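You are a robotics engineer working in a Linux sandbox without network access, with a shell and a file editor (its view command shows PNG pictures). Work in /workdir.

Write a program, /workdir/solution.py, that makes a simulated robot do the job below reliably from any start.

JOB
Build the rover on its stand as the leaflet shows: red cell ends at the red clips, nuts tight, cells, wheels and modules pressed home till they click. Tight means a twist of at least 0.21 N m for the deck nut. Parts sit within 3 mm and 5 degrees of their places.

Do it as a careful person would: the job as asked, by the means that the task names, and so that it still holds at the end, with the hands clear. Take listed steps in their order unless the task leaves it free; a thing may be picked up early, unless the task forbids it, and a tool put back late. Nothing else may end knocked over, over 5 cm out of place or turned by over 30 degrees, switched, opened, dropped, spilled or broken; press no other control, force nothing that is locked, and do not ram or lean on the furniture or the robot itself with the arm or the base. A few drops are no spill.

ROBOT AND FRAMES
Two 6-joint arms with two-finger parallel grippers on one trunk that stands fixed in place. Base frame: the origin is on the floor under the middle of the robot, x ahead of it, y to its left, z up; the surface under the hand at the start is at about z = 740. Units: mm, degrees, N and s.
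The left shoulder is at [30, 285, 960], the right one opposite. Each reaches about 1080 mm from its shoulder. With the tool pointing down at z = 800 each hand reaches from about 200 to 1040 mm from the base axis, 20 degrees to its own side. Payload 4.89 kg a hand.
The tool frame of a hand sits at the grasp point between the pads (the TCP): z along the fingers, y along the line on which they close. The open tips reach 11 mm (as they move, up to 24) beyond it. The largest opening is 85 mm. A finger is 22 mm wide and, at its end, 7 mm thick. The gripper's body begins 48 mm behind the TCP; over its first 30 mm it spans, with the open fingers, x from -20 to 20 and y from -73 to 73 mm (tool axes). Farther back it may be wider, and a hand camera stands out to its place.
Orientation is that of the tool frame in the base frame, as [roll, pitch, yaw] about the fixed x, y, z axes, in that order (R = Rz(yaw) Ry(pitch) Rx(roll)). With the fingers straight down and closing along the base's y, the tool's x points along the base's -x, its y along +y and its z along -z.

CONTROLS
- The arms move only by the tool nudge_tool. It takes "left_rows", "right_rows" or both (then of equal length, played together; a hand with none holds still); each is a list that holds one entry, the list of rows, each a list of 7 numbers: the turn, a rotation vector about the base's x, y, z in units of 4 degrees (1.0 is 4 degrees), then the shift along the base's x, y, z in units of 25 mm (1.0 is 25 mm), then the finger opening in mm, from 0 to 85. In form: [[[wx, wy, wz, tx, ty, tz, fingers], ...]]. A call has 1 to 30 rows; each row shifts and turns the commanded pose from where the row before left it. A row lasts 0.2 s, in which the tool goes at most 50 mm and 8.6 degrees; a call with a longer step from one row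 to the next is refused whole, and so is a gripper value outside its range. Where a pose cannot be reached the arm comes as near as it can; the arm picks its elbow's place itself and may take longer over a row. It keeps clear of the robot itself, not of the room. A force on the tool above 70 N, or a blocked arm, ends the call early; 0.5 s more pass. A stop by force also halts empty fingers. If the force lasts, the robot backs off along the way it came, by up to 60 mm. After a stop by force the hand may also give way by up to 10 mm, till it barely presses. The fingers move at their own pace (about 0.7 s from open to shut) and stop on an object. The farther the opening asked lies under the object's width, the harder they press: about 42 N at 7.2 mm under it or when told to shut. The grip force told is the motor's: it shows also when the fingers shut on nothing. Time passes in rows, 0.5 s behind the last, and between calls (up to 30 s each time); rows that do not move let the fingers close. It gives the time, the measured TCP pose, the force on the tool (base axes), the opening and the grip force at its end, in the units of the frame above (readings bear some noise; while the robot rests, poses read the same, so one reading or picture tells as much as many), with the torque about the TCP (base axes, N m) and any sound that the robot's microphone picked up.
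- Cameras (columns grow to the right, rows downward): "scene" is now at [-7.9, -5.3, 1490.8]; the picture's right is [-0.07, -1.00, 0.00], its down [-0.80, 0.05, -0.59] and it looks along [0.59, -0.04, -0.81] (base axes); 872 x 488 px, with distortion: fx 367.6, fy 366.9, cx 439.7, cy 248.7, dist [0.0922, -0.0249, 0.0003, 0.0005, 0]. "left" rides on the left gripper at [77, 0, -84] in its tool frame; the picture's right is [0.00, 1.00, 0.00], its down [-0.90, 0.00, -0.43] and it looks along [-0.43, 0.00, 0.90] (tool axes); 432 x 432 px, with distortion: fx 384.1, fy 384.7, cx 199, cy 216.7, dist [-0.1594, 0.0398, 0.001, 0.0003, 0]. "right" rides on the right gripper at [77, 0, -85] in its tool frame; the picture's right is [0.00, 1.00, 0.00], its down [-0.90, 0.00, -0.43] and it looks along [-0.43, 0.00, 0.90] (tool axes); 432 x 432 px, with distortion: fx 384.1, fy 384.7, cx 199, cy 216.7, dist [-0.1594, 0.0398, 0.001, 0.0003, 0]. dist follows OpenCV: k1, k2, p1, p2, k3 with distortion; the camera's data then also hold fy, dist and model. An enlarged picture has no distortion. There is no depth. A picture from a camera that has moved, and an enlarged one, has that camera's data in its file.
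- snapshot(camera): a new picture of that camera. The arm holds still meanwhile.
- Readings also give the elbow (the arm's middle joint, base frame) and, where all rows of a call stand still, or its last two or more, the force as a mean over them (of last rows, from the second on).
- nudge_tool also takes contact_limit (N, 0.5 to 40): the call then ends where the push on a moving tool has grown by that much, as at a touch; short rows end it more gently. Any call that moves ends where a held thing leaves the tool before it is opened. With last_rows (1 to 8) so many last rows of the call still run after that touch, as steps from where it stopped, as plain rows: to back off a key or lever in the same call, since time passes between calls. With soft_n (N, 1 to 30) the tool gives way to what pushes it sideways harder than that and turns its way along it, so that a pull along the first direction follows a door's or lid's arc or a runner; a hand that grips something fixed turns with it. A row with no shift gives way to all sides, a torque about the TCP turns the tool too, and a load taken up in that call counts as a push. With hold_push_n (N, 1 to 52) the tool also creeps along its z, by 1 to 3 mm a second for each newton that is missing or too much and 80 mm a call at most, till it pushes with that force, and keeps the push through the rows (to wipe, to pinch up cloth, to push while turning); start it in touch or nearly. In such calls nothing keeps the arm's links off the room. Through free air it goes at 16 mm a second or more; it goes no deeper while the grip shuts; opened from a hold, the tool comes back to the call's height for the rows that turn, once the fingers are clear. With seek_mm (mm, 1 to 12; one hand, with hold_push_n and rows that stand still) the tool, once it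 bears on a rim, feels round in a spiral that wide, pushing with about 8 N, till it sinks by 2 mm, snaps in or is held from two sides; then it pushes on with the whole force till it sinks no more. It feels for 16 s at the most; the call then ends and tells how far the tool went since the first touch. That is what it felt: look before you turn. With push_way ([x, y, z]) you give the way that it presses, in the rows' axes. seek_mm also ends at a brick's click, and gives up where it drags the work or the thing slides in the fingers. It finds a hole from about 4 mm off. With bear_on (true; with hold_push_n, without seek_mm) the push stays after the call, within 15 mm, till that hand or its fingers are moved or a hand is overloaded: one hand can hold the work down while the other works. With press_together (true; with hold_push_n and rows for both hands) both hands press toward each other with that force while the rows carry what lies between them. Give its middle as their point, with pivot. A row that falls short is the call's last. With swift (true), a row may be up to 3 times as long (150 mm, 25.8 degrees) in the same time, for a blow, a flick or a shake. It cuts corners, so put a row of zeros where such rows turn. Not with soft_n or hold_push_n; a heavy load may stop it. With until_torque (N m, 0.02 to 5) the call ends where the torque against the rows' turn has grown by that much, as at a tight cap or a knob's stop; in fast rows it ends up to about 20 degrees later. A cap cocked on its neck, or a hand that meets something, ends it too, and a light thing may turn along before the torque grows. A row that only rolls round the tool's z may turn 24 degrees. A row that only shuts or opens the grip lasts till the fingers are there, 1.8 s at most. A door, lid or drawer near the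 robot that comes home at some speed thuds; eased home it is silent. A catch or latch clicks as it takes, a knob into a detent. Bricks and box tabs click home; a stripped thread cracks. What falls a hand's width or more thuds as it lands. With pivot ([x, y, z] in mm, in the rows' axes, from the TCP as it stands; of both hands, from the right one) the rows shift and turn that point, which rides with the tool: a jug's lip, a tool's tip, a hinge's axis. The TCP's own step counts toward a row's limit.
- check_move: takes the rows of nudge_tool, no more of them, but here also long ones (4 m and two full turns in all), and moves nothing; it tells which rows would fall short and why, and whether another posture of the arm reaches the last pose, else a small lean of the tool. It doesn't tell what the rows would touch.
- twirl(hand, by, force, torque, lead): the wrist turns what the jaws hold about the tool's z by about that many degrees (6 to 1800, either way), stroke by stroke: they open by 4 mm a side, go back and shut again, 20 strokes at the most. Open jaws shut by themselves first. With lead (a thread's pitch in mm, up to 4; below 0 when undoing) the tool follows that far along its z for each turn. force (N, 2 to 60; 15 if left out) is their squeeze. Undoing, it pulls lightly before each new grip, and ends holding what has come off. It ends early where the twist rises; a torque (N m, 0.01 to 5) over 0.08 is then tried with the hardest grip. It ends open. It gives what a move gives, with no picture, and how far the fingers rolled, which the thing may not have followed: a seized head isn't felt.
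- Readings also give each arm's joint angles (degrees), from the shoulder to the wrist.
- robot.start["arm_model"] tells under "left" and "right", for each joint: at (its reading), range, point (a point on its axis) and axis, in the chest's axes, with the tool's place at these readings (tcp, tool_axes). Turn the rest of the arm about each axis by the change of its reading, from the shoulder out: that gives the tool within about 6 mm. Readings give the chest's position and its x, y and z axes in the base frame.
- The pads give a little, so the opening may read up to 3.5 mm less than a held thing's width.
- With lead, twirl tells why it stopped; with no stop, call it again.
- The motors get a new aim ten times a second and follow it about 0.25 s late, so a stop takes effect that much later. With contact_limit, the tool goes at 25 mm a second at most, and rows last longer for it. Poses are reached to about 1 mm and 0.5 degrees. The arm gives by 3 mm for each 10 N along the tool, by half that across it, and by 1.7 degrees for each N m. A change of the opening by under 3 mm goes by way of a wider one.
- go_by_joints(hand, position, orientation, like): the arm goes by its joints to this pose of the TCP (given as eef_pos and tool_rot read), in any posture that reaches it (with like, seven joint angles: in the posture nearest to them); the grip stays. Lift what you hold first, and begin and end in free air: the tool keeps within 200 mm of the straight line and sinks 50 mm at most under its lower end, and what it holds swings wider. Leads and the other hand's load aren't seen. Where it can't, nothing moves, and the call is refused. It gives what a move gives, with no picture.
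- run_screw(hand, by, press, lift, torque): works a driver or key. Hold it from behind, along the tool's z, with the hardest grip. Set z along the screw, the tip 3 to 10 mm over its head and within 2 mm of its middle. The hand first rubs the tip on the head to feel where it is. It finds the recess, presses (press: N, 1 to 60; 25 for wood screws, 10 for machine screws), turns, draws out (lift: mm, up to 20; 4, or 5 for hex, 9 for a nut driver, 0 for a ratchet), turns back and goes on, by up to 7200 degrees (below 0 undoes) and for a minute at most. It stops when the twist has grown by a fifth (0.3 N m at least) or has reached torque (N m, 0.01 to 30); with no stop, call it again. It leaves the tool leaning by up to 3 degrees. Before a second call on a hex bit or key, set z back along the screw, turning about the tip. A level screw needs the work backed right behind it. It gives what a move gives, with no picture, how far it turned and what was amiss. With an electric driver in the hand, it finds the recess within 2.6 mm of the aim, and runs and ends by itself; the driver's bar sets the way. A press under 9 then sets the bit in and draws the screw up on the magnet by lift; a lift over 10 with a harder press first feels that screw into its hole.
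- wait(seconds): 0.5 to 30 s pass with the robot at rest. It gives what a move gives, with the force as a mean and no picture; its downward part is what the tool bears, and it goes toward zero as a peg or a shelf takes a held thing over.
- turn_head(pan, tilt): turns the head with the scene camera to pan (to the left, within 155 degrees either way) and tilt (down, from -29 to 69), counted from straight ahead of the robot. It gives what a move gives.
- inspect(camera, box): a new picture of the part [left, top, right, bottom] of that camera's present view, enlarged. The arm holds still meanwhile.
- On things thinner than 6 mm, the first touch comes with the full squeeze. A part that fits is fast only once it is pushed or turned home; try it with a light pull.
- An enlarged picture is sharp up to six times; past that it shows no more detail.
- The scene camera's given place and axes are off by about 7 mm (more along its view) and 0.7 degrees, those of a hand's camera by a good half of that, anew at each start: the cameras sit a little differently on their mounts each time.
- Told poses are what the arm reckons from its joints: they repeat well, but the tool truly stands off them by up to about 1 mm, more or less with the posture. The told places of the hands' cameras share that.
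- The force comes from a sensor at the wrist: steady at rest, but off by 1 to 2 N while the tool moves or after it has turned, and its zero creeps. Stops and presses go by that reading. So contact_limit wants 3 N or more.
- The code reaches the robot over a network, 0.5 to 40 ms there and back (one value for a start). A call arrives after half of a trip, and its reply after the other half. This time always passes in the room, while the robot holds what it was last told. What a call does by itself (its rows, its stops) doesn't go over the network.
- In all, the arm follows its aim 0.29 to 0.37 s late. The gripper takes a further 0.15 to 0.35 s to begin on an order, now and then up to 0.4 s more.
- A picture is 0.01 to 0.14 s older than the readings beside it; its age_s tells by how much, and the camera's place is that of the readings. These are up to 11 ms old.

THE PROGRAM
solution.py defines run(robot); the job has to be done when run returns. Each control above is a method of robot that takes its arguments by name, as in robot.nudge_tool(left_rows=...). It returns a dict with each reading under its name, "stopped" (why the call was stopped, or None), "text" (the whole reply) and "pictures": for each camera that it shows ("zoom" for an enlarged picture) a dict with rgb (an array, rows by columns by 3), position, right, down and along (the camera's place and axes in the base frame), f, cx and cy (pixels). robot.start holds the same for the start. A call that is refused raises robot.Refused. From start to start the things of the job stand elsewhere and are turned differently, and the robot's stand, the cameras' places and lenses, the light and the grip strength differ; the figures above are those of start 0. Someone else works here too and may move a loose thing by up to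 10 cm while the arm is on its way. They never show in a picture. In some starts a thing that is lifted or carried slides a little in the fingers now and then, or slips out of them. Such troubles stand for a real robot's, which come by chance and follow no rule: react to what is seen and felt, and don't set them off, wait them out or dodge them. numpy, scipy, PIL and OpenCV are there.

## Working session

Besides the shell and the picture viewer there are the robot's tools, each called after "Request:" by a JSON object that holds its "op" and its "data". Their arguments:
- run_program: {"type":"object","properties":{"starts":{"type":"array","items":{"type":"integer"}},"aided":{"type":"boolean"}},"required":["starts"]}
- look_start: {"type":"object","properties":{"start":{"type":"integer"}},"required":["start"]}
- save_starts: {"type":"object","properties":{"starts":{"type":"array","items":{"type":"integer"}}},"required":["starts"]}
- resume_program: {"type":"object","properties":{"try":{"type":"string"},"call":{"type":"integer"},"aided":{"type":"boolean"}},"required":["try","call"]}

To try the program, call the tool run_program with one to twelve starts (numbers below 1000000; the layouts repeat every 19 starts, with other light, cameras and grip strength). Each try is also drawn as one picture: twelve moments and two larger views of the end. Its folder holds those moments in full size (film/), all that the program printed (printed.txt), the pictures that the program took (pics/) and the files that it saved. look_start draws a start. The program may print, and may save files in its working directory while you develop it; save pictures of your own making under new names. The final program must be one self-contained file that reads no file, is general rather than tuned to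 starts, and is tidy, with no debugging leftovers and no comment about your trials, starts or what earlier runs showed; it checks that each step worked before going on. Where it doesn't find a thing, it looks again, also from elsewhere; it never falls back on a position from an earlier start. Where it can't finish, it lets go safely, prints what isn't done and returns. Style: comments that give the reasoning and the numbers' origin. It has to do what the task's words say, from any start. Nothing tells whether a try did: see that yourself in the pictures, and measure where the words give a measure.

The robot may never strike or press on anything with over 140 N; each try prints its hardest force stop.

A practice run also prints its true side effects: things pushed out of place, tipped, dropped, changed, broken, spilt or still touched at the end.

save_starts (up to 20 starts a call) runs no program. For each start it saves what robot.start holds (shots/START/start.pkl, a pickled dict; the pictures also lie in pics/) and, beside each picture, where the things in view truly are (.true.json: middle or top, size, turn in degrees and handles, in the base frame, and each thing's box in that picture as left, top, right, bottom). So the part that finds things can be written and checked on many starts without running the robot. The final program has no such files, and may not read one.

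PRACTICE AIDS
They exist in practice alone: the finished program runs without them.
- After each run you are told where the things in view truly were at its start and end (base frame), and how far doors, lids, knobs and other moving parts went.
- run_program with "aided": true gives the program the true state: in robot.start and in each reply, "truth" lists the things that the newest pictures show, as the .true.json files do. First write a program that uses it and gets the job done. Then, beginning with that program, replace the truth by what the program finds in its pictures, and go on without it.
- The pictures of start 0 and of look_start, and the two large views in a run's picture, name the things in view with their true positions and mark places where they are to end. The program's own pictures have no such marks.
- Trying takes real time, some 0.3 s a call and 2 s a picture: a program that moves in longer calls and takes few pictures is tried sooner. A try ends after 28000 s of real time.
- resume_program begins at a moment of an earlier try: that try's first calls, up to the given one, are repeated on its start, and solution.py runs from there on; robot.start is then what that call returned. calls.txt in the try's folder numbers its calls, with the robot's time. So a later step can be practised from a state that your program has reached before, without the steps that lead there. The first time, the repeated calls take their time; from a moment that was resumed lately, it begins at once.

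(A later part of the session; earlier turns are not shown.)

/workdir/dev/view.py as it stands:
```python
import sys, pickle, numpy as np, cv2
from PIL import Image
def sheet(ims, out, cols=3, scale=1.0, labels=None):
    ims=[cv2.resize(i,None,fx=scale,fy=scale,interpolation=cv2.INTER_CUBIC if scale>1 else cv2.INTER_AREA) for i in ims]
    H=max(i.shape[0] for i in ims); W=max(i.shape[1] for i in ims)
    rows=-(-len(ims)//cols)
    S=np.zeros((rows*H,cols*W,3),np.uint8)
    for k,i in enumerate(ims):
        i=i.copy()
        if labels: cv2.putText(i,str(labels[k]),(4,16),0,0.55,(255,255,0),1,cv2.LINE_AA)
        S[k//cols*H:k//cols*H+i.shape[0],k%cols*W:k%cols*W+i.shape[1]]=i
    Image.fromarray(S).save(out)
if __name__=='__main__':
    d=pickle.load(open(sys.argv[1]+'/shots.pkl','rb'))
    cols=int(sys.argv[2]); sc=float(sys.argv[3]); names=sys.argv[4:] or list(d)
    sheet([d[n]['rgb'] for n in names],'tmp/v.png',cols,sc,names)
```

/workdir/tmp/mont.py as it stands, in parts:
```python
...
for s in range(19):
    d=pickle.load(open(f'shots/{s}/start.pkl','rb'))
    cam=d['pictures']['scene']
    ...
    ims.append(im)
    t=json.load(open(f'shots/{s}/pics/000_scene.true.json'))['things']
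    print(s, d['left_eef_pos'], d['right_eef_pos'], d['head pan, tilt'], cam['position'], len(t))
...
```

Request:
{"op": "run_program", "data": {"starts": [8]}}

```text
start 8: the program ran to its end; ended at 183 s after 153 calls; force stops 3, the hardest at 95 N; side effects: pressed on the robot itself with the arm or base; picture: runs/005_start8/film.png
truly, at the start (base frame, mm): gear motor middle [450.0, 263.0, 760.0], turned 90.0 degrees; gear motor middle [450.0, -63.0, 760.0], turned 90.0 degrees; gear motor middle [505.0, 263.0, 760.0], turned 90.0 degrees; gear motor middle [505.0, -63.0, 760.0], turned 90.0 degrees; deck spacer middle [616.0, 288.0, 760.0], turned -109.0 degrees; deck spacer middle [373.0, 250.0, 750.0], turned -178.0 degrees; top deck middle [685.0, -170.0, 765.0], turned 0.0 degrees; rover wheel middle [470.0, 375.0, 758.0], turned -90.0 degrees; rover wheel middle [382.0, -141.0, 757.0], turned 104.0 degrees; rover wheel middle [470.0, 465.0, 758.0], turned -90.0 degrees; rover wheel middle [470.0, -265.0, 758.0], turned -90.0 degrees; battery cell middle [697.0, 180.0, 759.0], turned 155.0 degrees; deck nut middle [581.0, -38.0, 757.0], turned 12.0 degrees; battery cell middle [665.0, 310.0, 759.0], turned 92.0 degrees; deck nut middle [619.0, -115.0, 757.0], turned -20.0 degrees; controller board middle [488.0, 186.0, 760.0], turned 118.0 degrees
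truly, at the end (base frame, mm): gear motor middle [450.0, 263.0, 760.0], turned 90.0 degrees; gear motor middle [450.0, -63.0, 760.0], turned 90.0 degrees; gear motor middle [505.0, 263.0, 760.0], turned 90.0 degrees; gear motor middle [505.0, -63.0, 760.0], turned 90.0 degrees; deck spacer middle [616.0, 288.0, 760.0], turned -109.0 degrees; deck spacer middle [373.0, 250.0, 750.0], turned -178.0 degrees; top deck middle [685.0, -170.0, 765.0], turned 0.0 degrees; rover wheel middle [470.0, 375.0, 758.0], turned -90.0 degrees; rover wheel middle [382.0, -141.0, 757.0], turned 104.0 degrees; rover wheel middle [470.0, 465.0, 758.0], turned -90.0 degrees; rover wheel middle [470.0, -265.0, 758.0], turned -90.0 degrees; battery cell middle [697.0, 180.0, 759.0], turned 155.0 degrees; deck nut middle [581.0, -38.0, 757.0], turned 12.0 degrees; battery cell middle [665.0, 310.0, 759.0], turned 92.0 degrees; deck nut middle [619.0, -115.0, 757.0], turned -20.0 degrees; controller board middle [488.0, 186.0, 760.0], turned 118.0 degrees
chR 0 stopped in row 10 (left hand): the force on the tool passed its limit at 94 N (the readings are from after the stop) (hand on the other arm); the commanded pose is now the measured one
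chR 1 stopped in row 4 (left hand): the force on the tool passed its limit at 95 N (the readings are from after the stop) (hand on the other arm); the commanded pose is now the measured one
chR 2 stopped in row 6 (right hand): the force on the tool passed its limit at 89 N (the readings are from after the stop) (hand on the other arm); the commanded pose is now the measured one
chM 0 stopped in row 1 (right hand): the arm was blocked (hand on the other arm); the commanded pose is now the measured one
chM 1 stopped in row 1 (left hand): the arm was blocked (hand on the other arm); the commanded pose is now the measured one
```

```bash
cd /workdir && python3 dev/view.py runs/005_start8 4 0.85 sonar0 sonar1 sonar2 sonar3 sonar4 sonar5 line0 line1 line2 line3 line4 line5 beacon0 beacon1 spacer0 spacer1; ls runs/005_start8/film
```

```text
00_0s.png
01_14s.png
02_34s.png
03_47s.png
04_63s.png
05_80s.png
06_92s.png
07_109s.png
08_124s.png
09_142s.png
10_173s.png
11_183s.png
```

View /workdir/tmp/v.png

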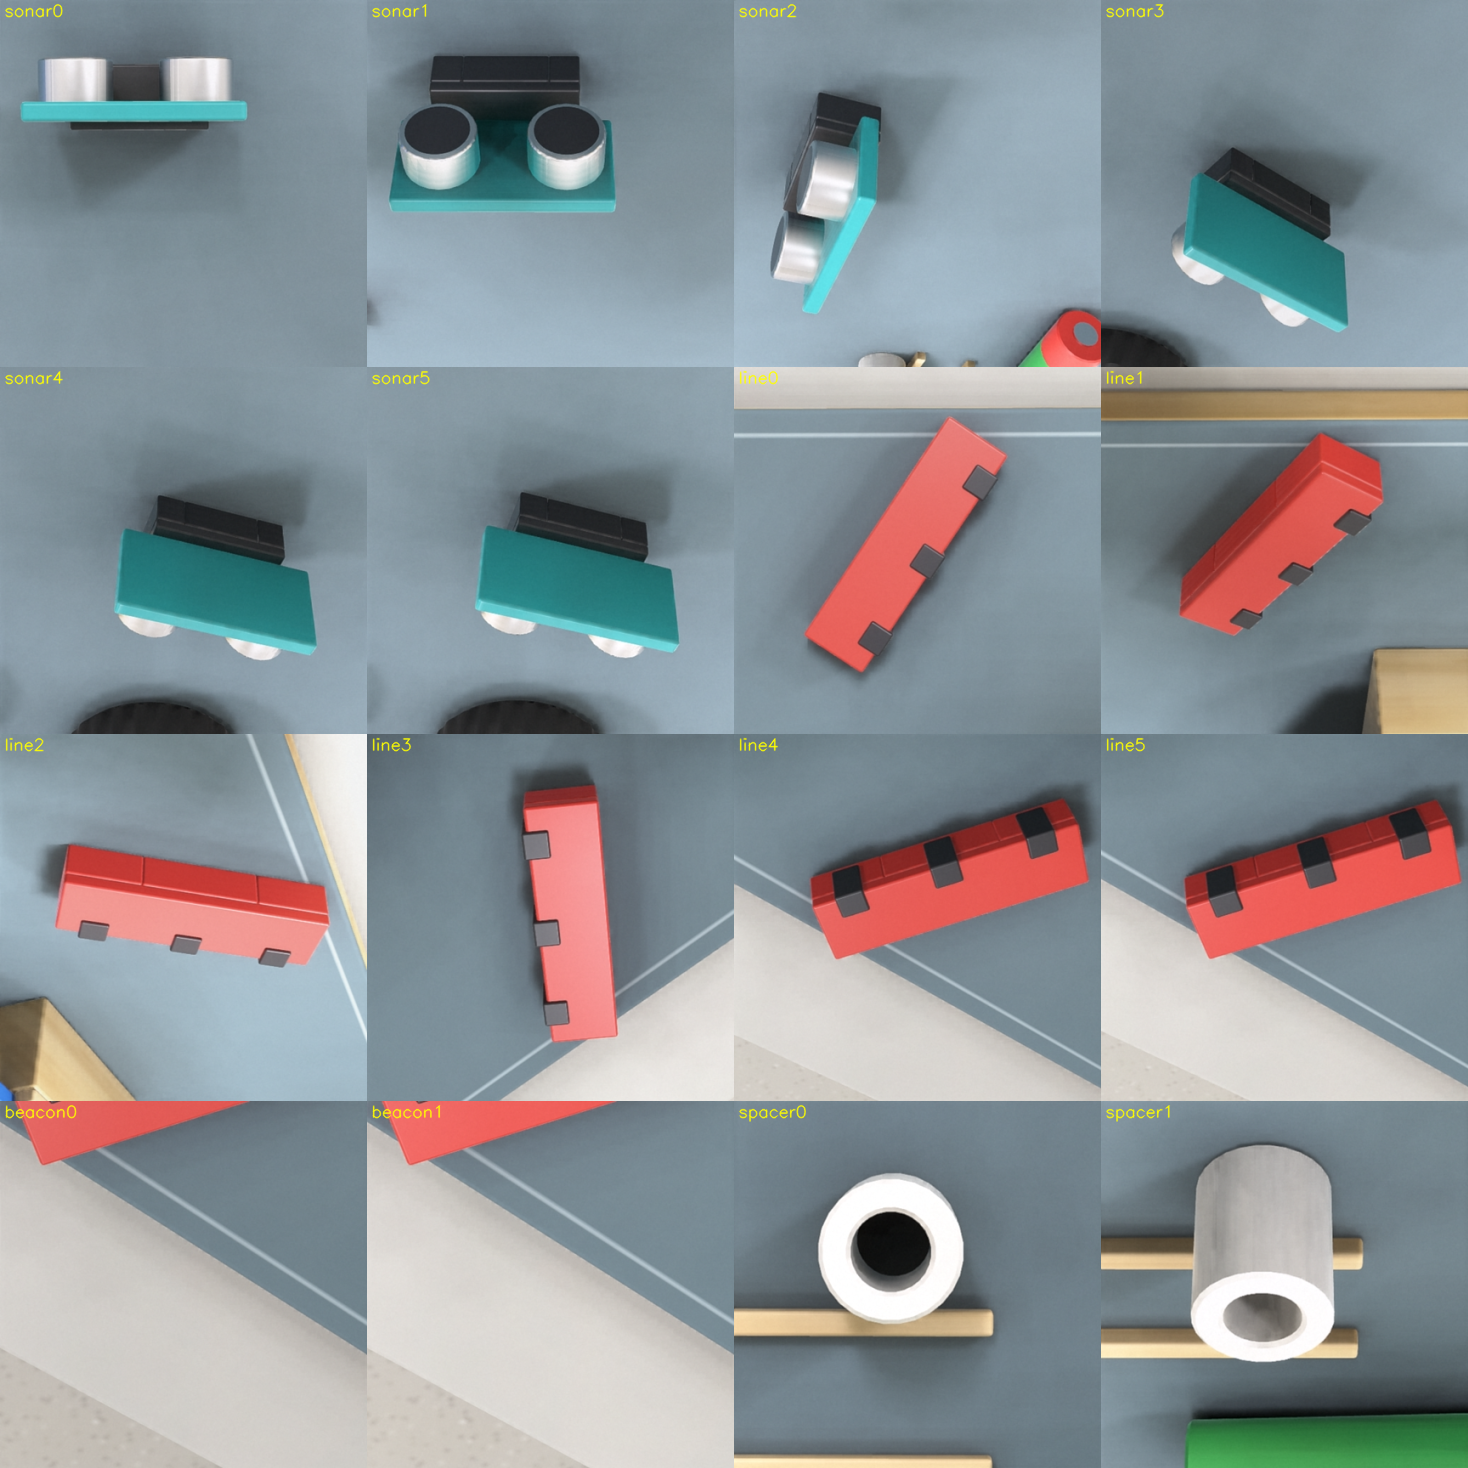

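View /workdir/runs/005_start8/film.png

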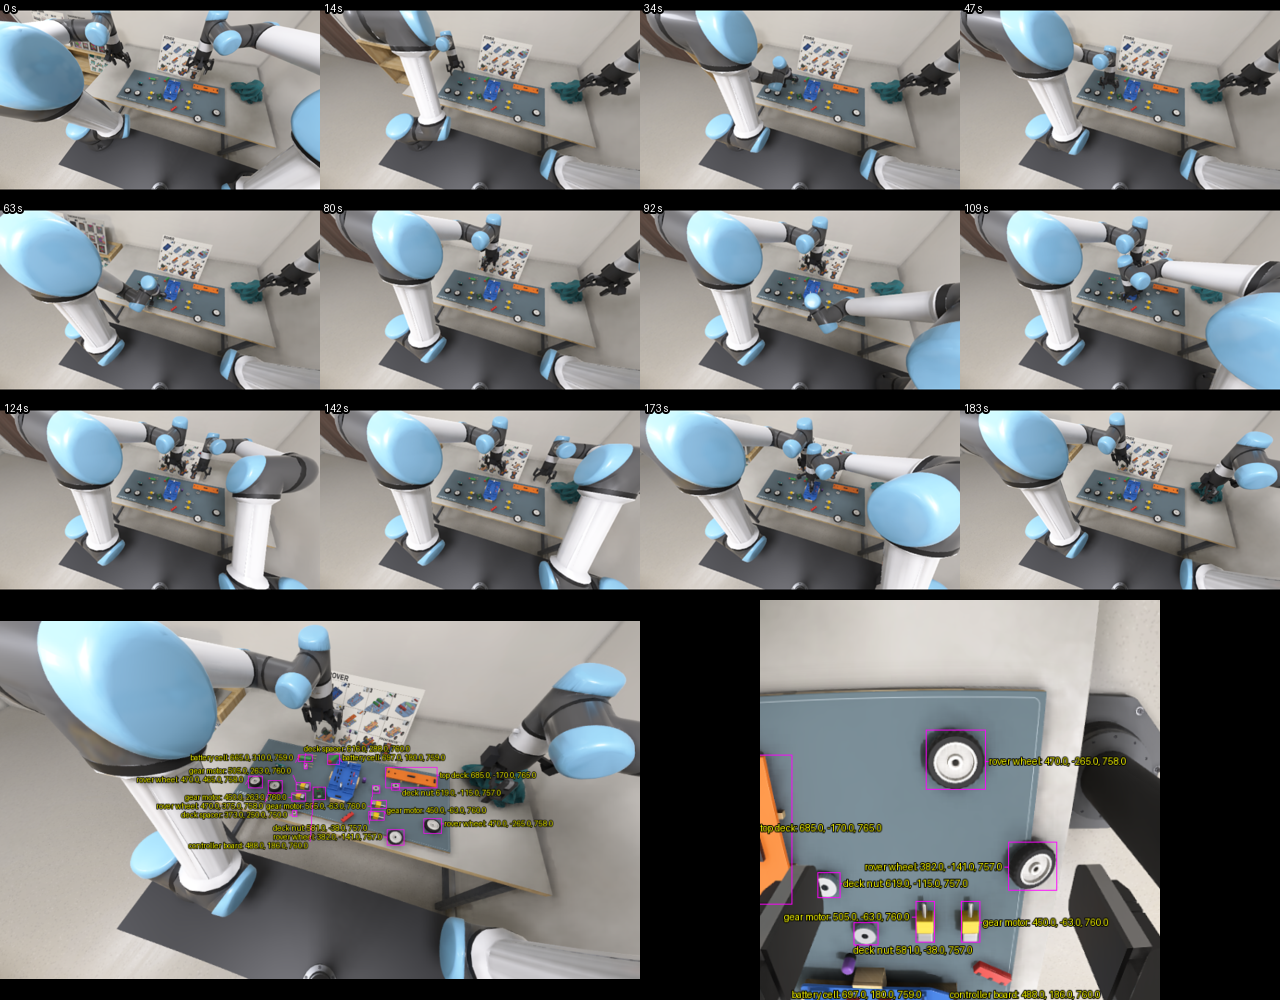

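```bash
cd /workdir && python3 dev/view.py runs/005_start8 4 0.85 cell0 cell1 cell2 wheel0 wheel1 motor0 motor1 motor2 board0 board1 board2 board3 nut0 nut1 deck0 deckC2
```

```text
(no output)
```

View /workdir/tmp/v.png

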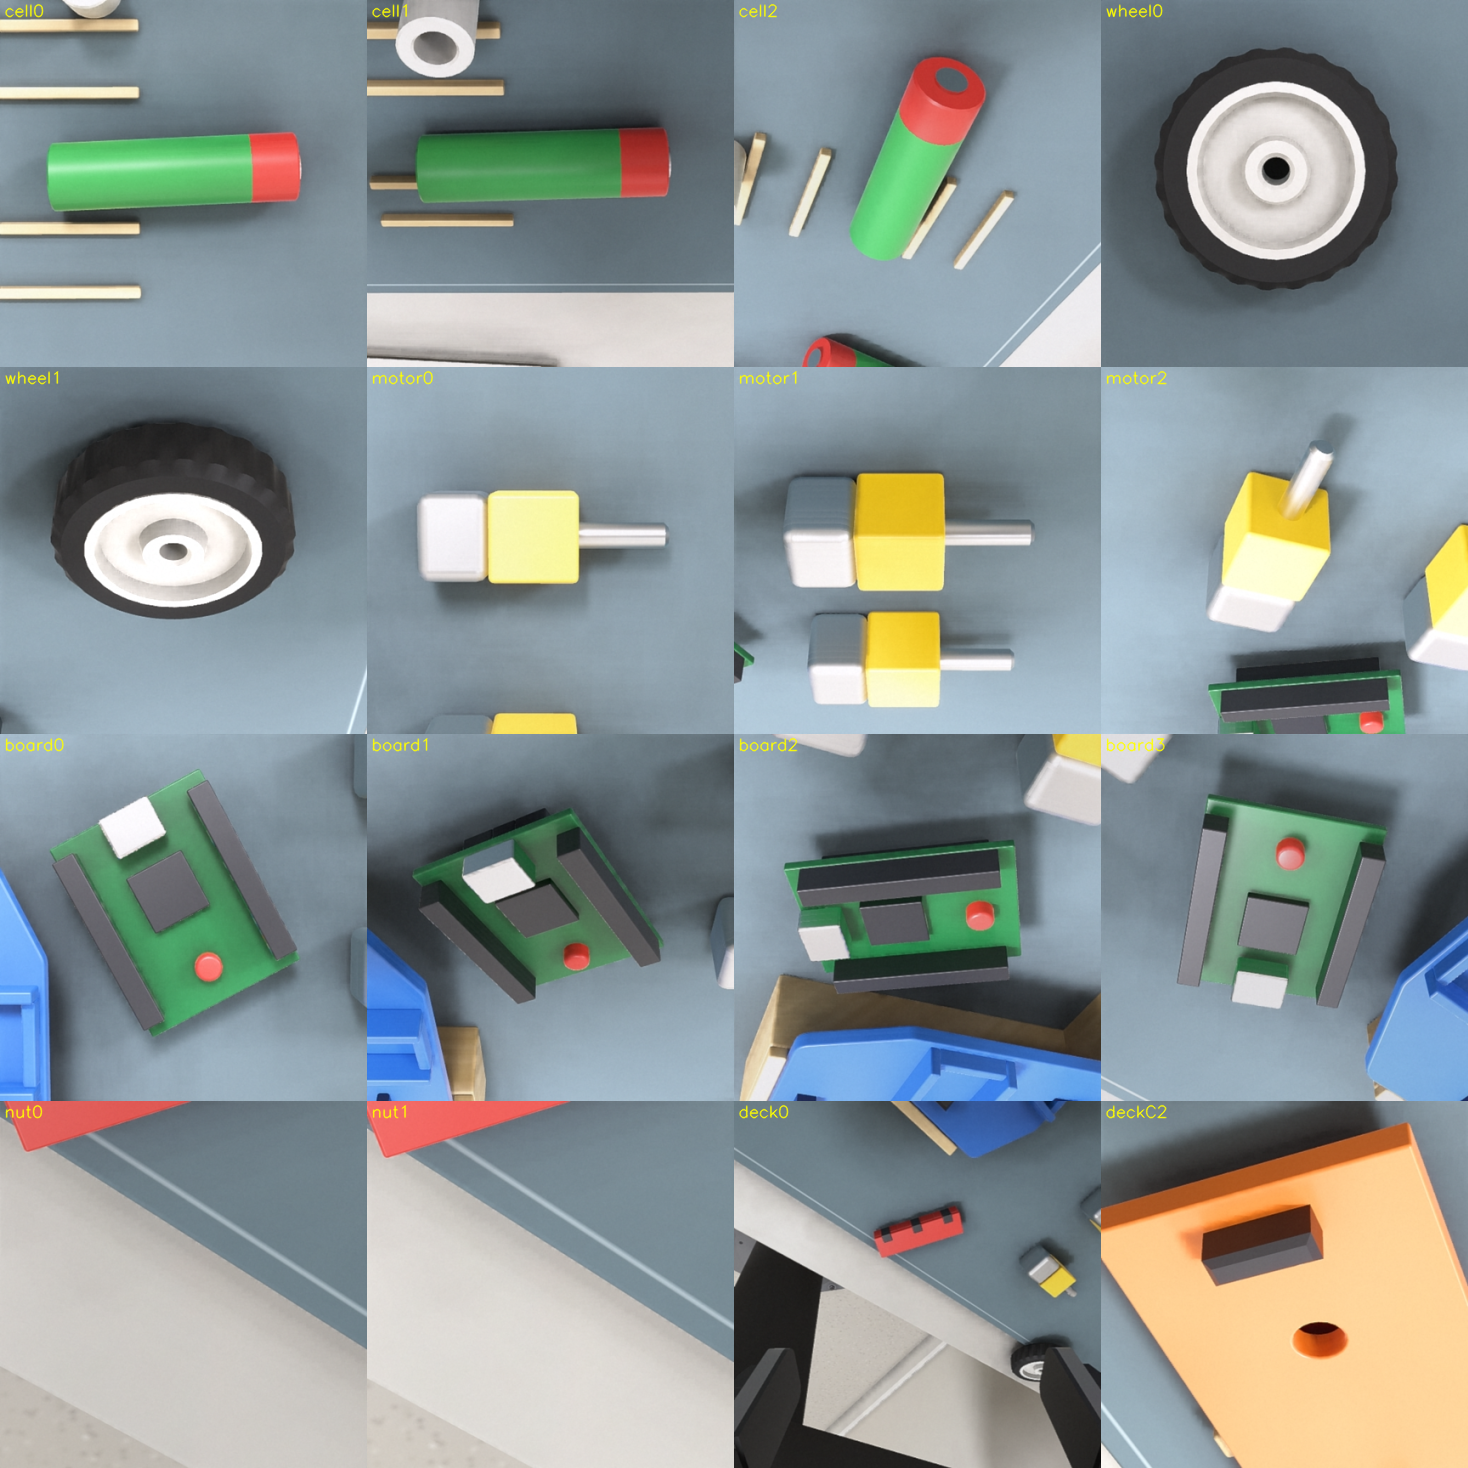

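```bash
cd /workdir && cat > dev/x2_lib.py <<'EOF'
import numpy as np, pickle, time, cv2
from scipy.spatial.transform import Rotation as Rot
np.set_printoptions(precision=2, suppress=True, linewidth=160)
HOME = np.diag([-1., 1., -1.])
def rz(a): return Rot.from_euler('z', a, degrees=True).as_matrix()
def ry(a): return Rot.from_euler('y', a, degrees=True).as_matrix()
def rx(a): return Rot.from_euler('x', a, degrees=True).as_matrix()
def down(yaw=0, tilt=0): return rz(yaw) @ HOME @ ry(tilt)
def exp(w): return cv2.Rodrigues(np.asarray(w,float))[0]
def log(R): return Rot.from_matrix(R).as_rotvec()
class Kin:
    def __init__(s, m, chest=np.array([0,0,960.])):
        k=[0,1,3,4,5,6]
        s.at=np.array(m['at'])[k]; s.rng=np.array(m['range'])[k]; s.pt=np.array(m['point'])[k]+chest
        s.ax=np.array(m['axis'])[k]; s.ax/=np.linalg.norm(s.ax,axis=1)[:,None]
        s.tcp=np.array(m['tcp'])+chest; s.R=np.array(m['tool_axes']).T
    def fk(s,q):
        R=np.eye(3); t=np.zeros(3); pts=[]; axs=[]
        for i in range(6):
            pts.append(R@s.pt[i]+t); axs.append(R@s.ax[i])
            Q=exp(s.ax[i]*np.radians(q[i]-s.at[i]))
            t=t+R@(s.pt[i]-Q@s.pt[i]); R=R@Q
        return R@s.tcp+t, R@s.R, np.array(pts), np.array(axs)
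    def ik(s,p,R,q):
        q=np.array(q,float)
        for it in range(40):
            p1,R1,pts,axs=s.fk(q)
            e=np.r_[p-p1,300*log(R@R1.T)]
            if np.linalg.norm(e)<.1: break
            J=np.vstack([np.cross(axs,p1-pts).T,300*axs.T])
            dq=np.degrees(J.T@np.linalg.solve(J@J.T+25*np.eye(6),e))
            q=np.clip(q+dq*min(1,15/abs(dq).max()),s.rng[:,0]+3,s.rng[:,1]-3)
        return q,np.linalg.norm(e)
class X:
    def __init__(s, robot, model=None):
        s.r = robot; s.last = dict(robot.start); s.grip = {h: min(85., robot.start[h+'_width']) for h in ('left','right')}; s.shots = {}
        s.kin = {h: Kin((model or robot.start['arm_model'])[h]) for h in s.grip}
    def upd(s, r):
        s.last.update({k: v for k, v in r.items() if k != 'pictures'}); return r
    def pose(s, h):
        return np.array(s.last[h+'_eef_pos']), Rot.from_euler('xyz', s.last[h+'_tool_rot'], degrees=True).as_matrix()
    def path(s, h, p, R, step, astep):
        p0, R0 = s.pose(h); q0 = np.array(s.last[h+'_joint angles'])[[0,1,3,4,5,6]]
        a = np.cross(R0[:,2], R[:,2]); n_ = np.linalg.norm(a)
        swing = a/max(n_,1e-9)*np.arctan2(n_, R0[:,2]@R[:,2])
        tw = log((exp(swing)@R0).T@R)[2]
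        for t in (tw, tw-np.sign(tw)*2*np.pi):
            n = max(1, int(np.ceil(max(np.linalg.norm(p-p0)/step, np.degrees(np.linalg.norm(swing)+abs(t))/astep))))
            P = [(p0+(p-p0)*f, exp(swing*f)@R0@exp([0,0,t*f])) for f in np.arange(n+1)/n]
            q = q0
            for pp, RR in P[1:]:
                q, e = s.kin[h].ik(pp, RR, q)
                if e > 1: break
            else: return P
        return None
    def move(s, h, p=None, R=None, grip=None, step=40, astep=8, hold=1, **kw):
        p0, R0 = s.pose(h)
        p = p0 if p is None else np.array(p, float); R = R0 if R is None else R
        if grip is not None: s.grip[h] = grip
        P = s.path(h, p, R, step, astep)
        if P is None:
            print('UNREACHABLE', h, p); return None
        rows = [[*np.degrees(log(b[1]@a[1].T))/4, *(b[0]-a[0])/25, s.grip[h]] for a, b in zip(P, P[1:])] + [[0]*6+[s.grip[h]]]*hold
        return s.rows(h, rows, **kw)
    def rows(s, h, rows, **kw):
        for i in range(0, len(rows), 30):
            r = s.upd(s.r.nudge_tool(**{h+'_rows': [[list(map(float, x)) for x in rows[i:i+30]]]}, **kw))
            if r['stopped']:
                print('  stopped:', r['stopped']); break
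        return r
    def shot(s, name, cam, box=None):
        r = s.r.inspect(camera=cam, box=box) if box else s.r.snapshot(camera=cam)
        p = dict(r['pictures']['zoom' if box else cam])
        if cam != 'scene': p['tool'] = s.pose(cam); p['width'] = s.last[cam+'_width']
        p['cam'] = cam; p['tools'] = {h:(s.pose(h), s.last[h+'_width']) for h in s.grip}
        s.shots[name] = p
        return p
    def save(s): pickle.dump(s.shots, open('shots.pkl', 'wb'))
    def look(s, h, target, dist, yaw, tilt=0, **kw):
        R = down(yaw, tilt)
        cam = np.array([77, 0, -84.]); al = np.array([-.43, 0, .903])
        return s.move(h, np.array(target) - R @ (cam + al*dist), R, **kw)
    def zoom(s, name, cam, P, size):
        if cam == 'scene':
            c = s.r.start['pictures']['scene']; pos, A = c['position'], np.array([c['right'],c['down'],c['along']])
        else:
            c = s.r.start['pictures'][cam]; p, R = s.pose(cam); pos = p+R@[77,0,-84.]; A = np.array([[0,1,0],[-.903,0,-.43],[-.43,0,.903]])@R.T
        d = A@(np.array(P)-pos); x = d[:2]/d[2]; r2 = x@x; x = x*(1+c['dist'][0]*r2+c['dist'][1]*r2*r2)
        u, v = x*c['f']+[c['cx'],c['cy']]; w = size*c['f']/d[2]/2; H,W = c['rgb'].shape[:2]
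        return s.shot(name, cam, [int(max(0,u-w)),int(max(0,v-w)),int(min(W,u+w)),int(min(H,v+w))])
    def say(s, h, tag=''):
        l = s.last
        extra = [x for x in l['text'].split('\n') if not x.startswith(('left_','right_','chest','head','time_s','left j','right j'))]
        print(tag, l['time_s'], l[h+'_eef_pos'], l[h+'_tool_rot'], 'F', l[h+'_contact_force'], 'T', l[h+'_wrist_torque'], 'w', l[h+'_width'], l[h+'_gripper_force'], *extra)
EOF
cat > dev/e3.py <<'EOF'
def run(robot):
    x = X(robot)
    def views(h, name, P, size, lst, d=190):
        for i,(yaw,tilt) in enumerate(lst):
            p,R = x.pose(h)
            if i==0: x.move(h, [p[0],p[1],max(p[2],930)])
            r = x.look(h, P, d, yaw, tilt, hold=3)
            if r: x.zoom(f'{name}{i}', h, P, size)
    x.move('left', [350,620,1050])
    x.say('left'); 
    for i in range(3): x.upd(robot.wait(seconds=0.5)); x.say('left')
    h='right'
    views(h,'beacon',[616,21,760],60,[(0,20),(90,-25),(45,-20)])
    views(h,'nut',[619,-115,757],45,[(0,20),(0,-25),(80,-25)])
    views(h,'deck',[685,-170,765],240,[(0,15),(0,-20),(70,-10),(-70,-10)],d=240)
    views(h,'deckA',[685,-85,767],70,[(0,20),(0,-25),(70,-20)])
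    views(h,'deckB',[685,-170,767],70,[(0,20),(0,-25),(70,-20)])
    views(h,'deckC',[685,-255,767],70,[(0,20),(0,-25),(70,-20)])
    views(h,'chR',[595,100,790],260,[(0,10),(0,-10),(60,0),(110,0),(-60,0),(-110,0)],d=280)
    views(h,'chF',[520,100,790],125,[(0,20),(0,-25),(70,-25),(-70,0)],d=200)
    views(h,'chM',[595,100,790],125,[(0,10),(0,-20),(90,-25)],d=210)
    views(h,'side',[595,45,780],240,[(90,-45)],d=260)
    views(h,'front',[490,100,780],160,[(0,-40)],d=200)
    # leaflet
    x.move(h,[520,0,950],down(0,0))
    x.shot('leafscene','scene',[0,0,872,488])
    x.move(h,[620,60,900],down(0,-45))
    x.shot('leaf0',h,[0,0,432,432])
    # finger extension
    x.move(h,[480,-170,900],down(0,0))
    for g in (85,60,20):
        x.move(h,[520,-170,790],down(0,0),grip=g,hold=4); x.say(h,'above')
        x.move(h,[520,-170,755],step=2,contact_limit=4); x.say(h,f'touch{g}')
        x.rows(h,[[0,0,0,0,0,0,g]]*3); x.say(h,'rest')
        x.move(h,[520,-170,790]); x.say(h,'up')
    # gripper portrait
    x.move(h,[450,-150,1000],down(0,0))
    x.move('left',[450,130,1000],down(-90,-55)); 
    for i,(yaw,g) in enumerate([(0,85),(90,85),(90,50),(90,18),(-90,18),(0,18)]):
        x.move(h,[450,-150,1000],down(yaw,0),grip=g,hold=4)
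        x.zoom(f'grip{i}','left',[450,-150,1050],230)
    x.save()
EOF
cat dev/x2_lib.py dev/e3.py > solution.py
```

```text
(no output)
```

Request:
{"op": "run_program", "data": {"starts": [8]}}

```text
start 8: the program ran to its end; ended at 197 s after 114 calls; force stops 0; side effects: none; picture: runs/006_start8/film.png
truly, at the start (base frame, mm): gear motor middle [450.0, 263.0, 760.0], turned 90.0 degrees; gear motor middle [450.0, -63.0, 760.0], turned 90.0 degrees; gear motor middle [505.0, 263.0, 760.0], turned 90.0 degrees; gear motor middle [505.0, -63.0, 760.0], turned 90.0 degrees; deck spacer middle [616.0, 288.0, 760.0], turned -109.0 degrees; deck spacer middle [373.0, 250.0, 750.0], turned -178.0 degrees; top deck middle [685.0, -170.0, 765.0], turned 0.0 degrees; rover wheel middle [470.0, 375.0, 758.0], turned -90.0 degrees; rover wheel middle [382.0, -141.0, 757.0], turned 104.0 degrees; rover wheel middle [470.0, 465.0, 758.0], turned -90.0 degrees; rover wheel middle [470.0, -265.0, 758.0], turned -90.0 degrees; battery cell middle [697.0, 180.0, 759.0], turned 155.0 degrees; deck nut middle [581.0, -38.0, 757.0], turned 12.0 degrees; battery cell middle [665.0, 310.0, 759.0], turned 92.0 degrees; deck nut middle [619.0, -115.0, 757.0], turned -20.0 degrees; controller board middle [488.0, 186.0, 760.0], turned 118.0 degrees
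truly, at the end (base frame, mm): gear motor middle [450.0, 263.0, 760.0], turned 90.0 degrees; gear motor middle [450.0, -62.0, 760.0], turned 90.0 degrees; gear motor middle [505.0, 263.0, 760.0], turned 90.0 degrees; gear motor middle [505.0, -62.0, 760.0], turned 90.0 degrees; deck spacer middle [616.0, 288.0, 760.0], turned -109.0 degrees; deck spacer middle [373.0, 250.0, 750.0], turned -178.0 degrees; top deck middle [685.0, -170.0, 765.0], turned 0.0 degrees; rover wheel middle [470.0, 375.0, 758.0], turned -90.0 degrees; rover wheel middle [382.0, -141.0, 757.0], turned 104.0 degrees; rover wheel middle [470.0, 465.0, 758.0], turned -90.0 degrees; rover wheel middle [470.0, -265.0, 758.0], turned -90.0 degrees; battery cell middle [696.0, 178.0, 759.0], turned 155.0 degrees; deck nut middle [581.0, -38.0, 757.0], turned 12.0 degrees; battery cell middle [663.0, 310.0, 759.0], turned 92.0 degrees; deck nut middle [619.0, -115.0, 757.0], turned -20.0 degrees; controller board middle [488.0, 186.0, 760.0], turned 118.0 degrees
 0.0
 4.2 [350.2, 620.0, 1049.8] [-180.0, 0.0, 179.9] F [0.0, -0.4, -0.2] T [0.07, -0.01, 0.0] w 85.1 0.0
 5.2 [350.2, 620.0, 1049.8] [-180.0, 0.0, 179.9] F [0.1, -0.4, 0.0] T [0.06, 0.01, 0.0] w 85.1 0.1
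above 149.3 [519.0, -170.2, 790.7] [180.0, 0.0, -179.9] F [0.4, -0.1, 0.2] T [0.02, 0.04, 0.01] w 85.1 0.0
  stopped: stopped in row 17 (right hand): the force on the tool changed by as much as was asked; the commanded pose now lies on the row's line, as far along as the tool got
touch85 153.3 [520.9, -169.5, 760.7] [180.0, 0.0, -179.9] F [-0.2, 0.2, 1.4] T [-0.06, -0.02, 0.01] w 85.1 0.1 stopped in row 17 (right hand): the force on the tool changed by as much as was asked; the commanded pose now lies on the row's line, as far along as the tool got
rest 154.6 [520.9, -169.5, 760.8] [180.0, 0.0, -179.9] F [0.0, -0.2, 0.8] T [-0.01, 0.01, 0.0] w 85.1 0.2
up 155.7 [519.8, -170.4, 789.8] [180.0, 0.0, -179.9] F [0.6, 0.5, -0.3] T [-0.06, 0.09, -0.02] w 85.1 0.0
above 157.4 [520.1, -170.3, 790.1] [180.0, -0.2, 179.8] F [0.1, 0.1, -0.2] T [-0.02, 0.02, -0.02] w 60.5 0.1
  stopped: stopped in row 13 (right hand): the force on the tool changed by as much as was asked; the commanded pose now lies on the row's line, as far along as the tool got
touch60 160.6 [520.6, -170.5, 768.7] [180.0, -0.2, 179.8] F [0.2, -0.8, 1.1] T [0.1, -0.01, 0.03] w 60.5 0.1 stopped in row 13 (right hand): the force on the tool changed by as much as was asked; the commanded pose now lies on the row's line, as far along as the tool got
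rest 161.9 [520.5, -170.5, 768.7] [180.0, -0.2, 179.8] F [0.4, -0.4, 0.4] T [0.06, 0.05, 0.02] w 60.5 0.1
up 163.0 [520.1, -169.5, 789.5] [180.0, -0.2, 179.8] F [0.2, -0.2, 0.1] T [0.03, 0.01, -0.01] w 60.5 0.0
above 164.8 [520.1, -169.5, 790.5] [180.0, -0.2, 179.8] F [0.1, 0.0, -0.2] T [0.01, 0.02, 0.0] w 20.4 0.1
  stopped: stopped in row 11 (right hand): the force on the tool changed by as much as was asked; the commanded pose now lies on the row's line, as far along as the tool got
touch20 167.4 [519.6, -170.3, 774.0] [180.0, -0.2, 179.8] F [0.8, 0.6, 1.7] T [-0.09, 0.08, 0.04] w 20.4 0.1 stopped in row 11 (right hand): the force on the tool changed by as much as was asked; the commanded pose now lies on the row's line, as far along as the tool got
rest 168.7 [519.6, -170.3, 774.0] [180.0, -0.2, 179.8] F [0.4, 0.2, 1.3] T [-0.04, 0.06, 0.03] w 20.4 0.0
up 169.8 [520.3, -170.0, 789.9] [180.0, -0.2, 179.8] F [0.0, 0.1, -0.1] T [0.0, 0.01, -0.01] w 20.4 0.0
```

```bash
cd /workdir && head -c 700 runs/006_start8/printed.txt; python3 dev/view.py runs/006_start8 4 0.85 beacon0 beacon1 nut0 nut1 deck0 deckA2 deckB1 side0 front0 leaf0 grip0 grip1 grip2 grip3 grip4 grip5
```

```text
 2.2 [350.2, 620.0, 1049.9] [-180.0, 0.1, 179.9] F [0.1, -0.3, -0.2] T [0.05, 0.01, 0.0] w 85.1 0.0
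 3.2 [350.2, 620.0, 1049.8] [-180.0, 0.0, 179.9] F [0.2, -0.4, -0.1] T [0.07, 0.03, 0.0] w 85.1 0.0
 4.2 [350.2, 620.0, 1049.8] [-180.0, 0.0, 179.9] F [0.0, -0.4, -0.2] T [0.07, -0.01, 0.0] w 85.1 0.0
 5.2 [350.2, 620.0, 1049.8] [-180.0, 0.0, 179.9] F [0.1, -0.4, 0.0] T [0.06, 0.01, 0.0] w 85.1 0.1
above 149.3 [519.0, -170.2, 790.7] [180.0, 0.0, -179.9] F [0.4, -0.1, 0.2] T [0.02, 0.04, 0.01] w 85.1 0.0
  stopped: stopped in row 17 (right hand): the force on the tool changed by as much as was asked; the commanded pose now lies on the row's line, as far along as the tool got
touch85 153.3 [520.
```

View /workdir/tmp/v.png

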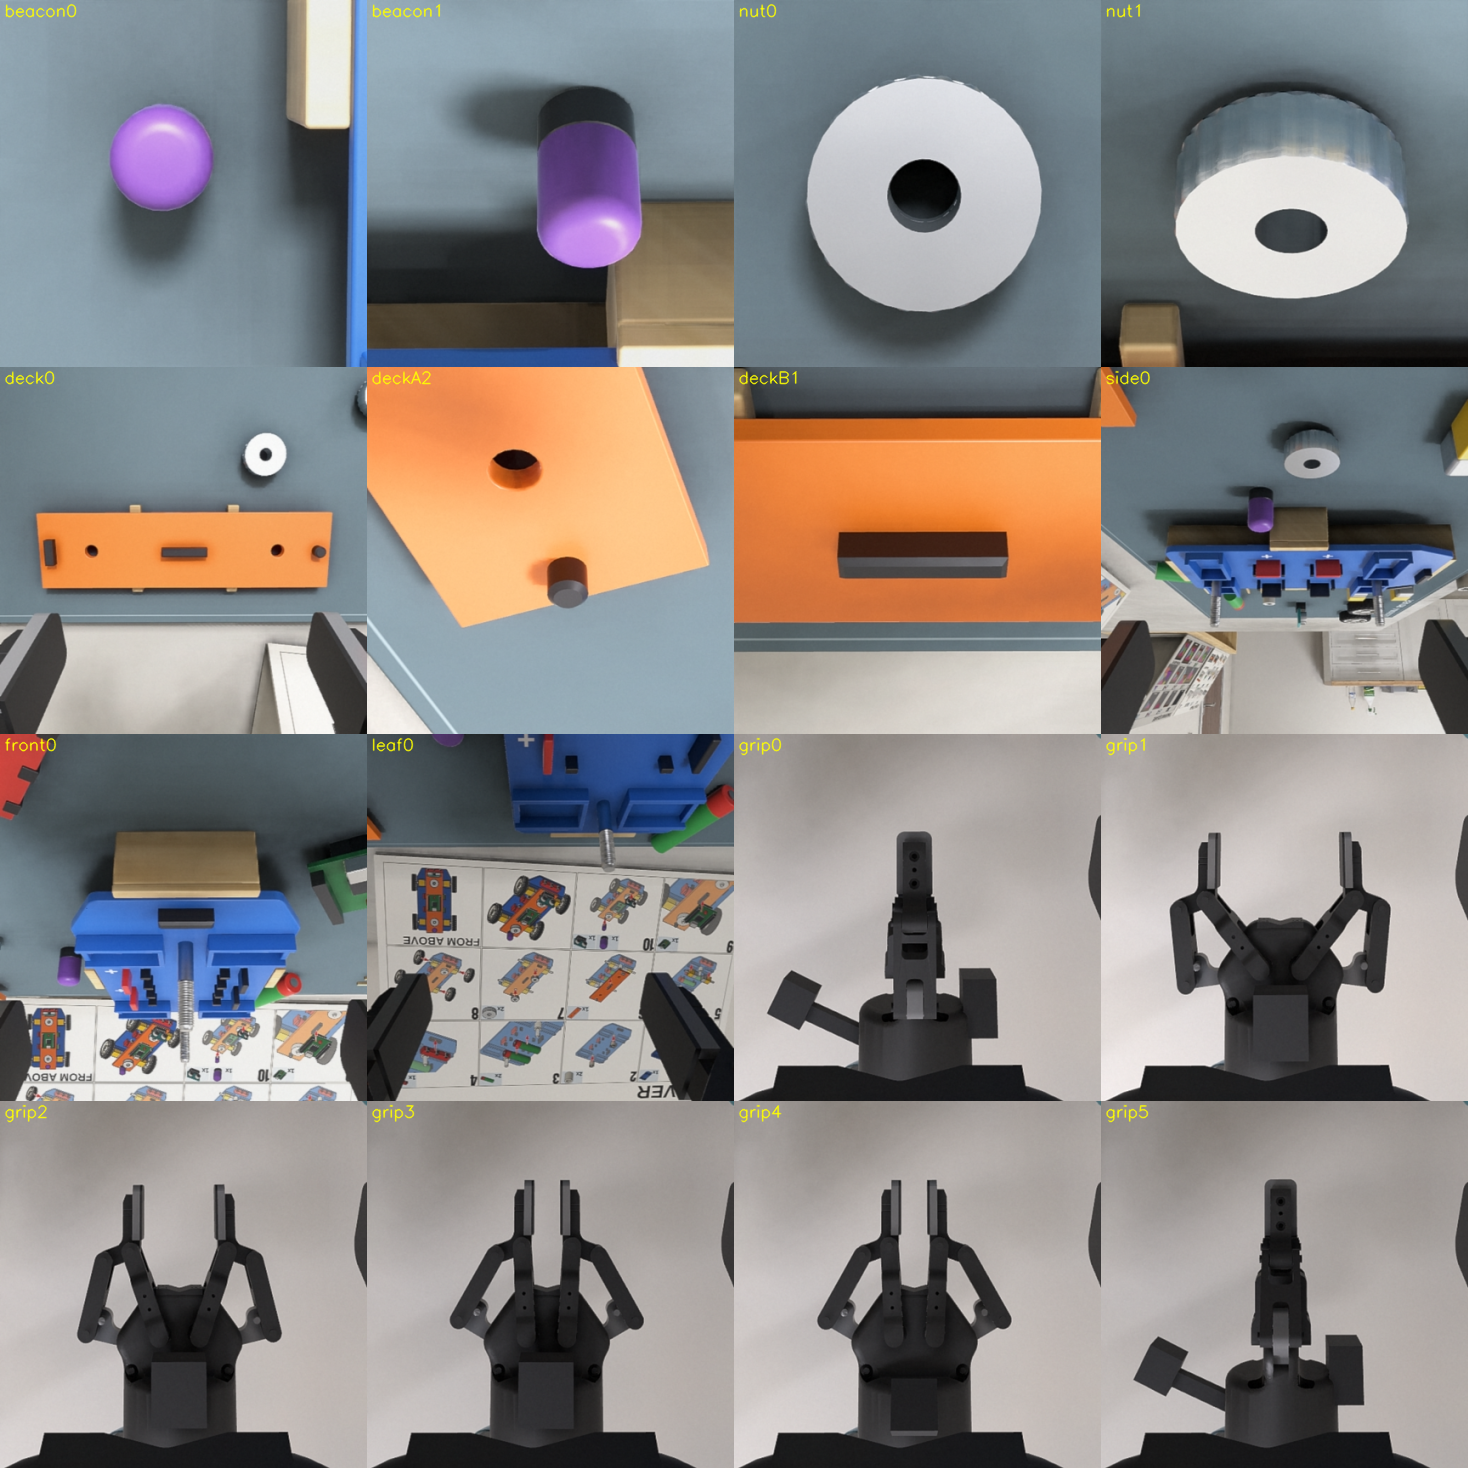

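```bash
cd /workdir
python3 - <<'EOF'
import pickle, json, numpy as np, sys, cv2
sys.path.insert(0,'dev')
def proj(cam, P):
    d = np.asarray(P,float)-cam['position']
    x = d@cam['right']/(d@cam['along']); y = d@cam['down']/(d@cam['along'])
    k1,k2,p1,p2,k3 = cam.get('dist',np.zeros(5))
    r2=x*x+y*y; s=1+k1*r2+k2*r2*r2
    return cam['f']*x*s+cam['cx'], cam.get('fy',cam['f'])*y*s+cam['cy'], r2
for s in range(19):
    d=pickle.load(open(f'shots/{s}/start.pkl','rb'))
    t=json.load(open(f'shots/{s}/pics/000_scene.true.json'))['things']
    m=[x for x in t if x['name']=='gear motor']
    cx=sum(x['centre'][0] for x in m)/4+117.5; cy=sum(x['centre'][1] for x in m)/4
    out=[]
    for c in ('scene','left','right'):
        cam=d['pictures'][c]; H,W=cam['rgb'].shape[:2]
        def med(xr,yr,z):
            X,Y=np.meshgrid(np.linspace(*xr,30),np.linspace(*yr,60)); u,v,r2=proj(cam,np.stack([X+cx,Y+cy,X*0+z],-1))
            k=(u>0)&(u<W-1)&(v>0)&(v<(H-1 if c=='scene' else 280))&(r2<1)
            return np.median(cam['rgb'][v[k].astype(int),u[k].astype(int)],0).astype(int).tolist() if k.sum()>10 else None
        out.append(f"{c[0]} mat{med((-200,130),(-400,400),750)} blue{med((-80,80),(-50,50),785)}"+(f" tab{med((160,300),(-400,-230),740)}" if c=='scene' else ''))
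    print(s,' | '.join(out).replace(', ',','), round(cam['f']), cam['dist'][:2], round(d['pictures']['scene']['f']))
EOF
```

```text
0 s mat[91,103,114] blue[54,92,164] tab[160,155,152] | l mat[98,113,127] blue[58,106,192] | r mat[136,148,154] blue[88,132,221] 384 [-0.1594  0.0398] 368
1 s mat[84,96,107] blue[44,79,146] tab[135,129,126] | l mat[115,131,144] blue[66,122,219] | r mat[133,143,152] blue[85,125,216] 384 [-0.1594  0.0398] 355
2 s mat[103,115,119] blue[61,100,168] tab[186,178,165] | l mat[95,120,131] blue[48,98,180] | r mat[102,116,117] blue[69,113,189] 384 [-0.1594  0.0398] 314
3 s mat[79,102,118] blue[45,89,168] tab[131,142,146] | l mat[100,118,134] blue[51,101,193] | r mat[90,109,114] blueNone 384 [-0.1594  0.0398] 390
4 s mat[95,107,112] blue[53,92,159] tab[147,140,129] | l mat[110,118,120] blue[61,103,177] | r mat[104,118,121] blue[68,108,178] 384 [-0.1594  0.0398] 400
5 s mat[86,95,102] blue[50,84,148] tab[162,153,146] | l mat[99,115,124] blue[58,104,185] | r mat[108,112,109] blueNone 384 [-0.1594  0.0398] 363
6 s mat[93,107,115] blue[56,98,176] tab[149,144,140] | l mat[93,106,112] blue[52,92,166] | r mat[102,119,135] blue[64,107,194] 384 [-0.1594  0.0398] 384
7 s mat[92,103,109] blue[51,88,151] tab[140,133,123] | l mat[112,133,142] blue[64,118,204] | r mat[123,125,122] blue[81,113,180] 384 [-0.1594  0.0398] 398
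8 s mat[107,121,127] blue[65,107,182] tab[153,145,132] | l mat[103,118,129] blueNone | r mat[120,143,153] blue[83,138,228] 384 [-0.1594  0.0398] 295
9 s mat[80,95,115] blue[44,80,161] tab[130,128,135] | l mat[97,112,122] blue[48,89,166] | r mat[101,119,131] blue[67,111,191] 384 [-0.1594  0.0398] 375
10 s mat[82,85,92] blue[45,72,131] tab[158,142,136] | l mat[80,94,103] blue[43,78,146] | r mat[90,98,89] blueNone 384 [-0.1594  0.0398] 373
11 s mat[95,113,134] blue[55,98,186] tab[152,154,160] | l mat[116,133,153] blue[62,115,218] | r mat[107,120,135] blue[70,105,190] 384 [-0.1594  0.0398] 359
12 s mat[79,85,90] blue[44,73,130] tab[133,118,110] | l mat[101,102,103] blue[50,84,147] | r mat[88,98,102] blue[61,95,166] 384 [-0.1594  0.0398] 287
13 s mat[81,95,105] blue[45,83,153] tab[149,147,144] | l mat[116,137,150] blueNone | r mat[109,131,136] blueNone 384 [-0.1594  0.0398] 373
14 s mat[76,89,97] blue[42,76,140] tab[137,136,132] | l mat[100,109,112] blueNone | r mat[104,123,134] blue[71,115,195] 384 [-0.1594  0.0398] 322
15 s mat[94,110,116] blue[57,99,175] tab[192,190,182] | l mat[96,110,114] blueNone | r mat[102,114,118] blue[68,110,180] 384 [-0.1594  0.0398] 371
16 s mat[81,93,100] blue[45,78,139] tab[116,111,103] | l mat[106,122,129] blue[56,102,186] | r mat[110,120,127] blue[69,109,180] 384 [-0.1594  0.0398] 365
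17 s mat[87,104,117] blue[52,91,169] tab[146,146,146] | l mat[85,98,110] blue[51,93,172] | r mat[103,122,139] blue[66,113,207] 384 [-0.1594  0.0398] 392
18 s mat[93,101,106] blue[52,85,147] tab[138,127,117] | l mat[93,111,124] blue[43,87,166] | r mat[105,127,138] blue[69,118,202] 384 [-0.1594  0.0398] 302
```

```bash
cd /workdir && ls . dev runs && python3 dev/view.py runs/006_start8 3 1.15 chF0 chF1 chF2 chM0 chM2 chR0
```

```text
.:
dev
pics
runs
shots
solution.py
start0
tmp

dev:
e1.py
e2.py
e3.py
kin0.py
view.py
x2_lib.py
x_lib.py

runs:
002_start1
003_start1
004_start1
005_start8
006_start8
```

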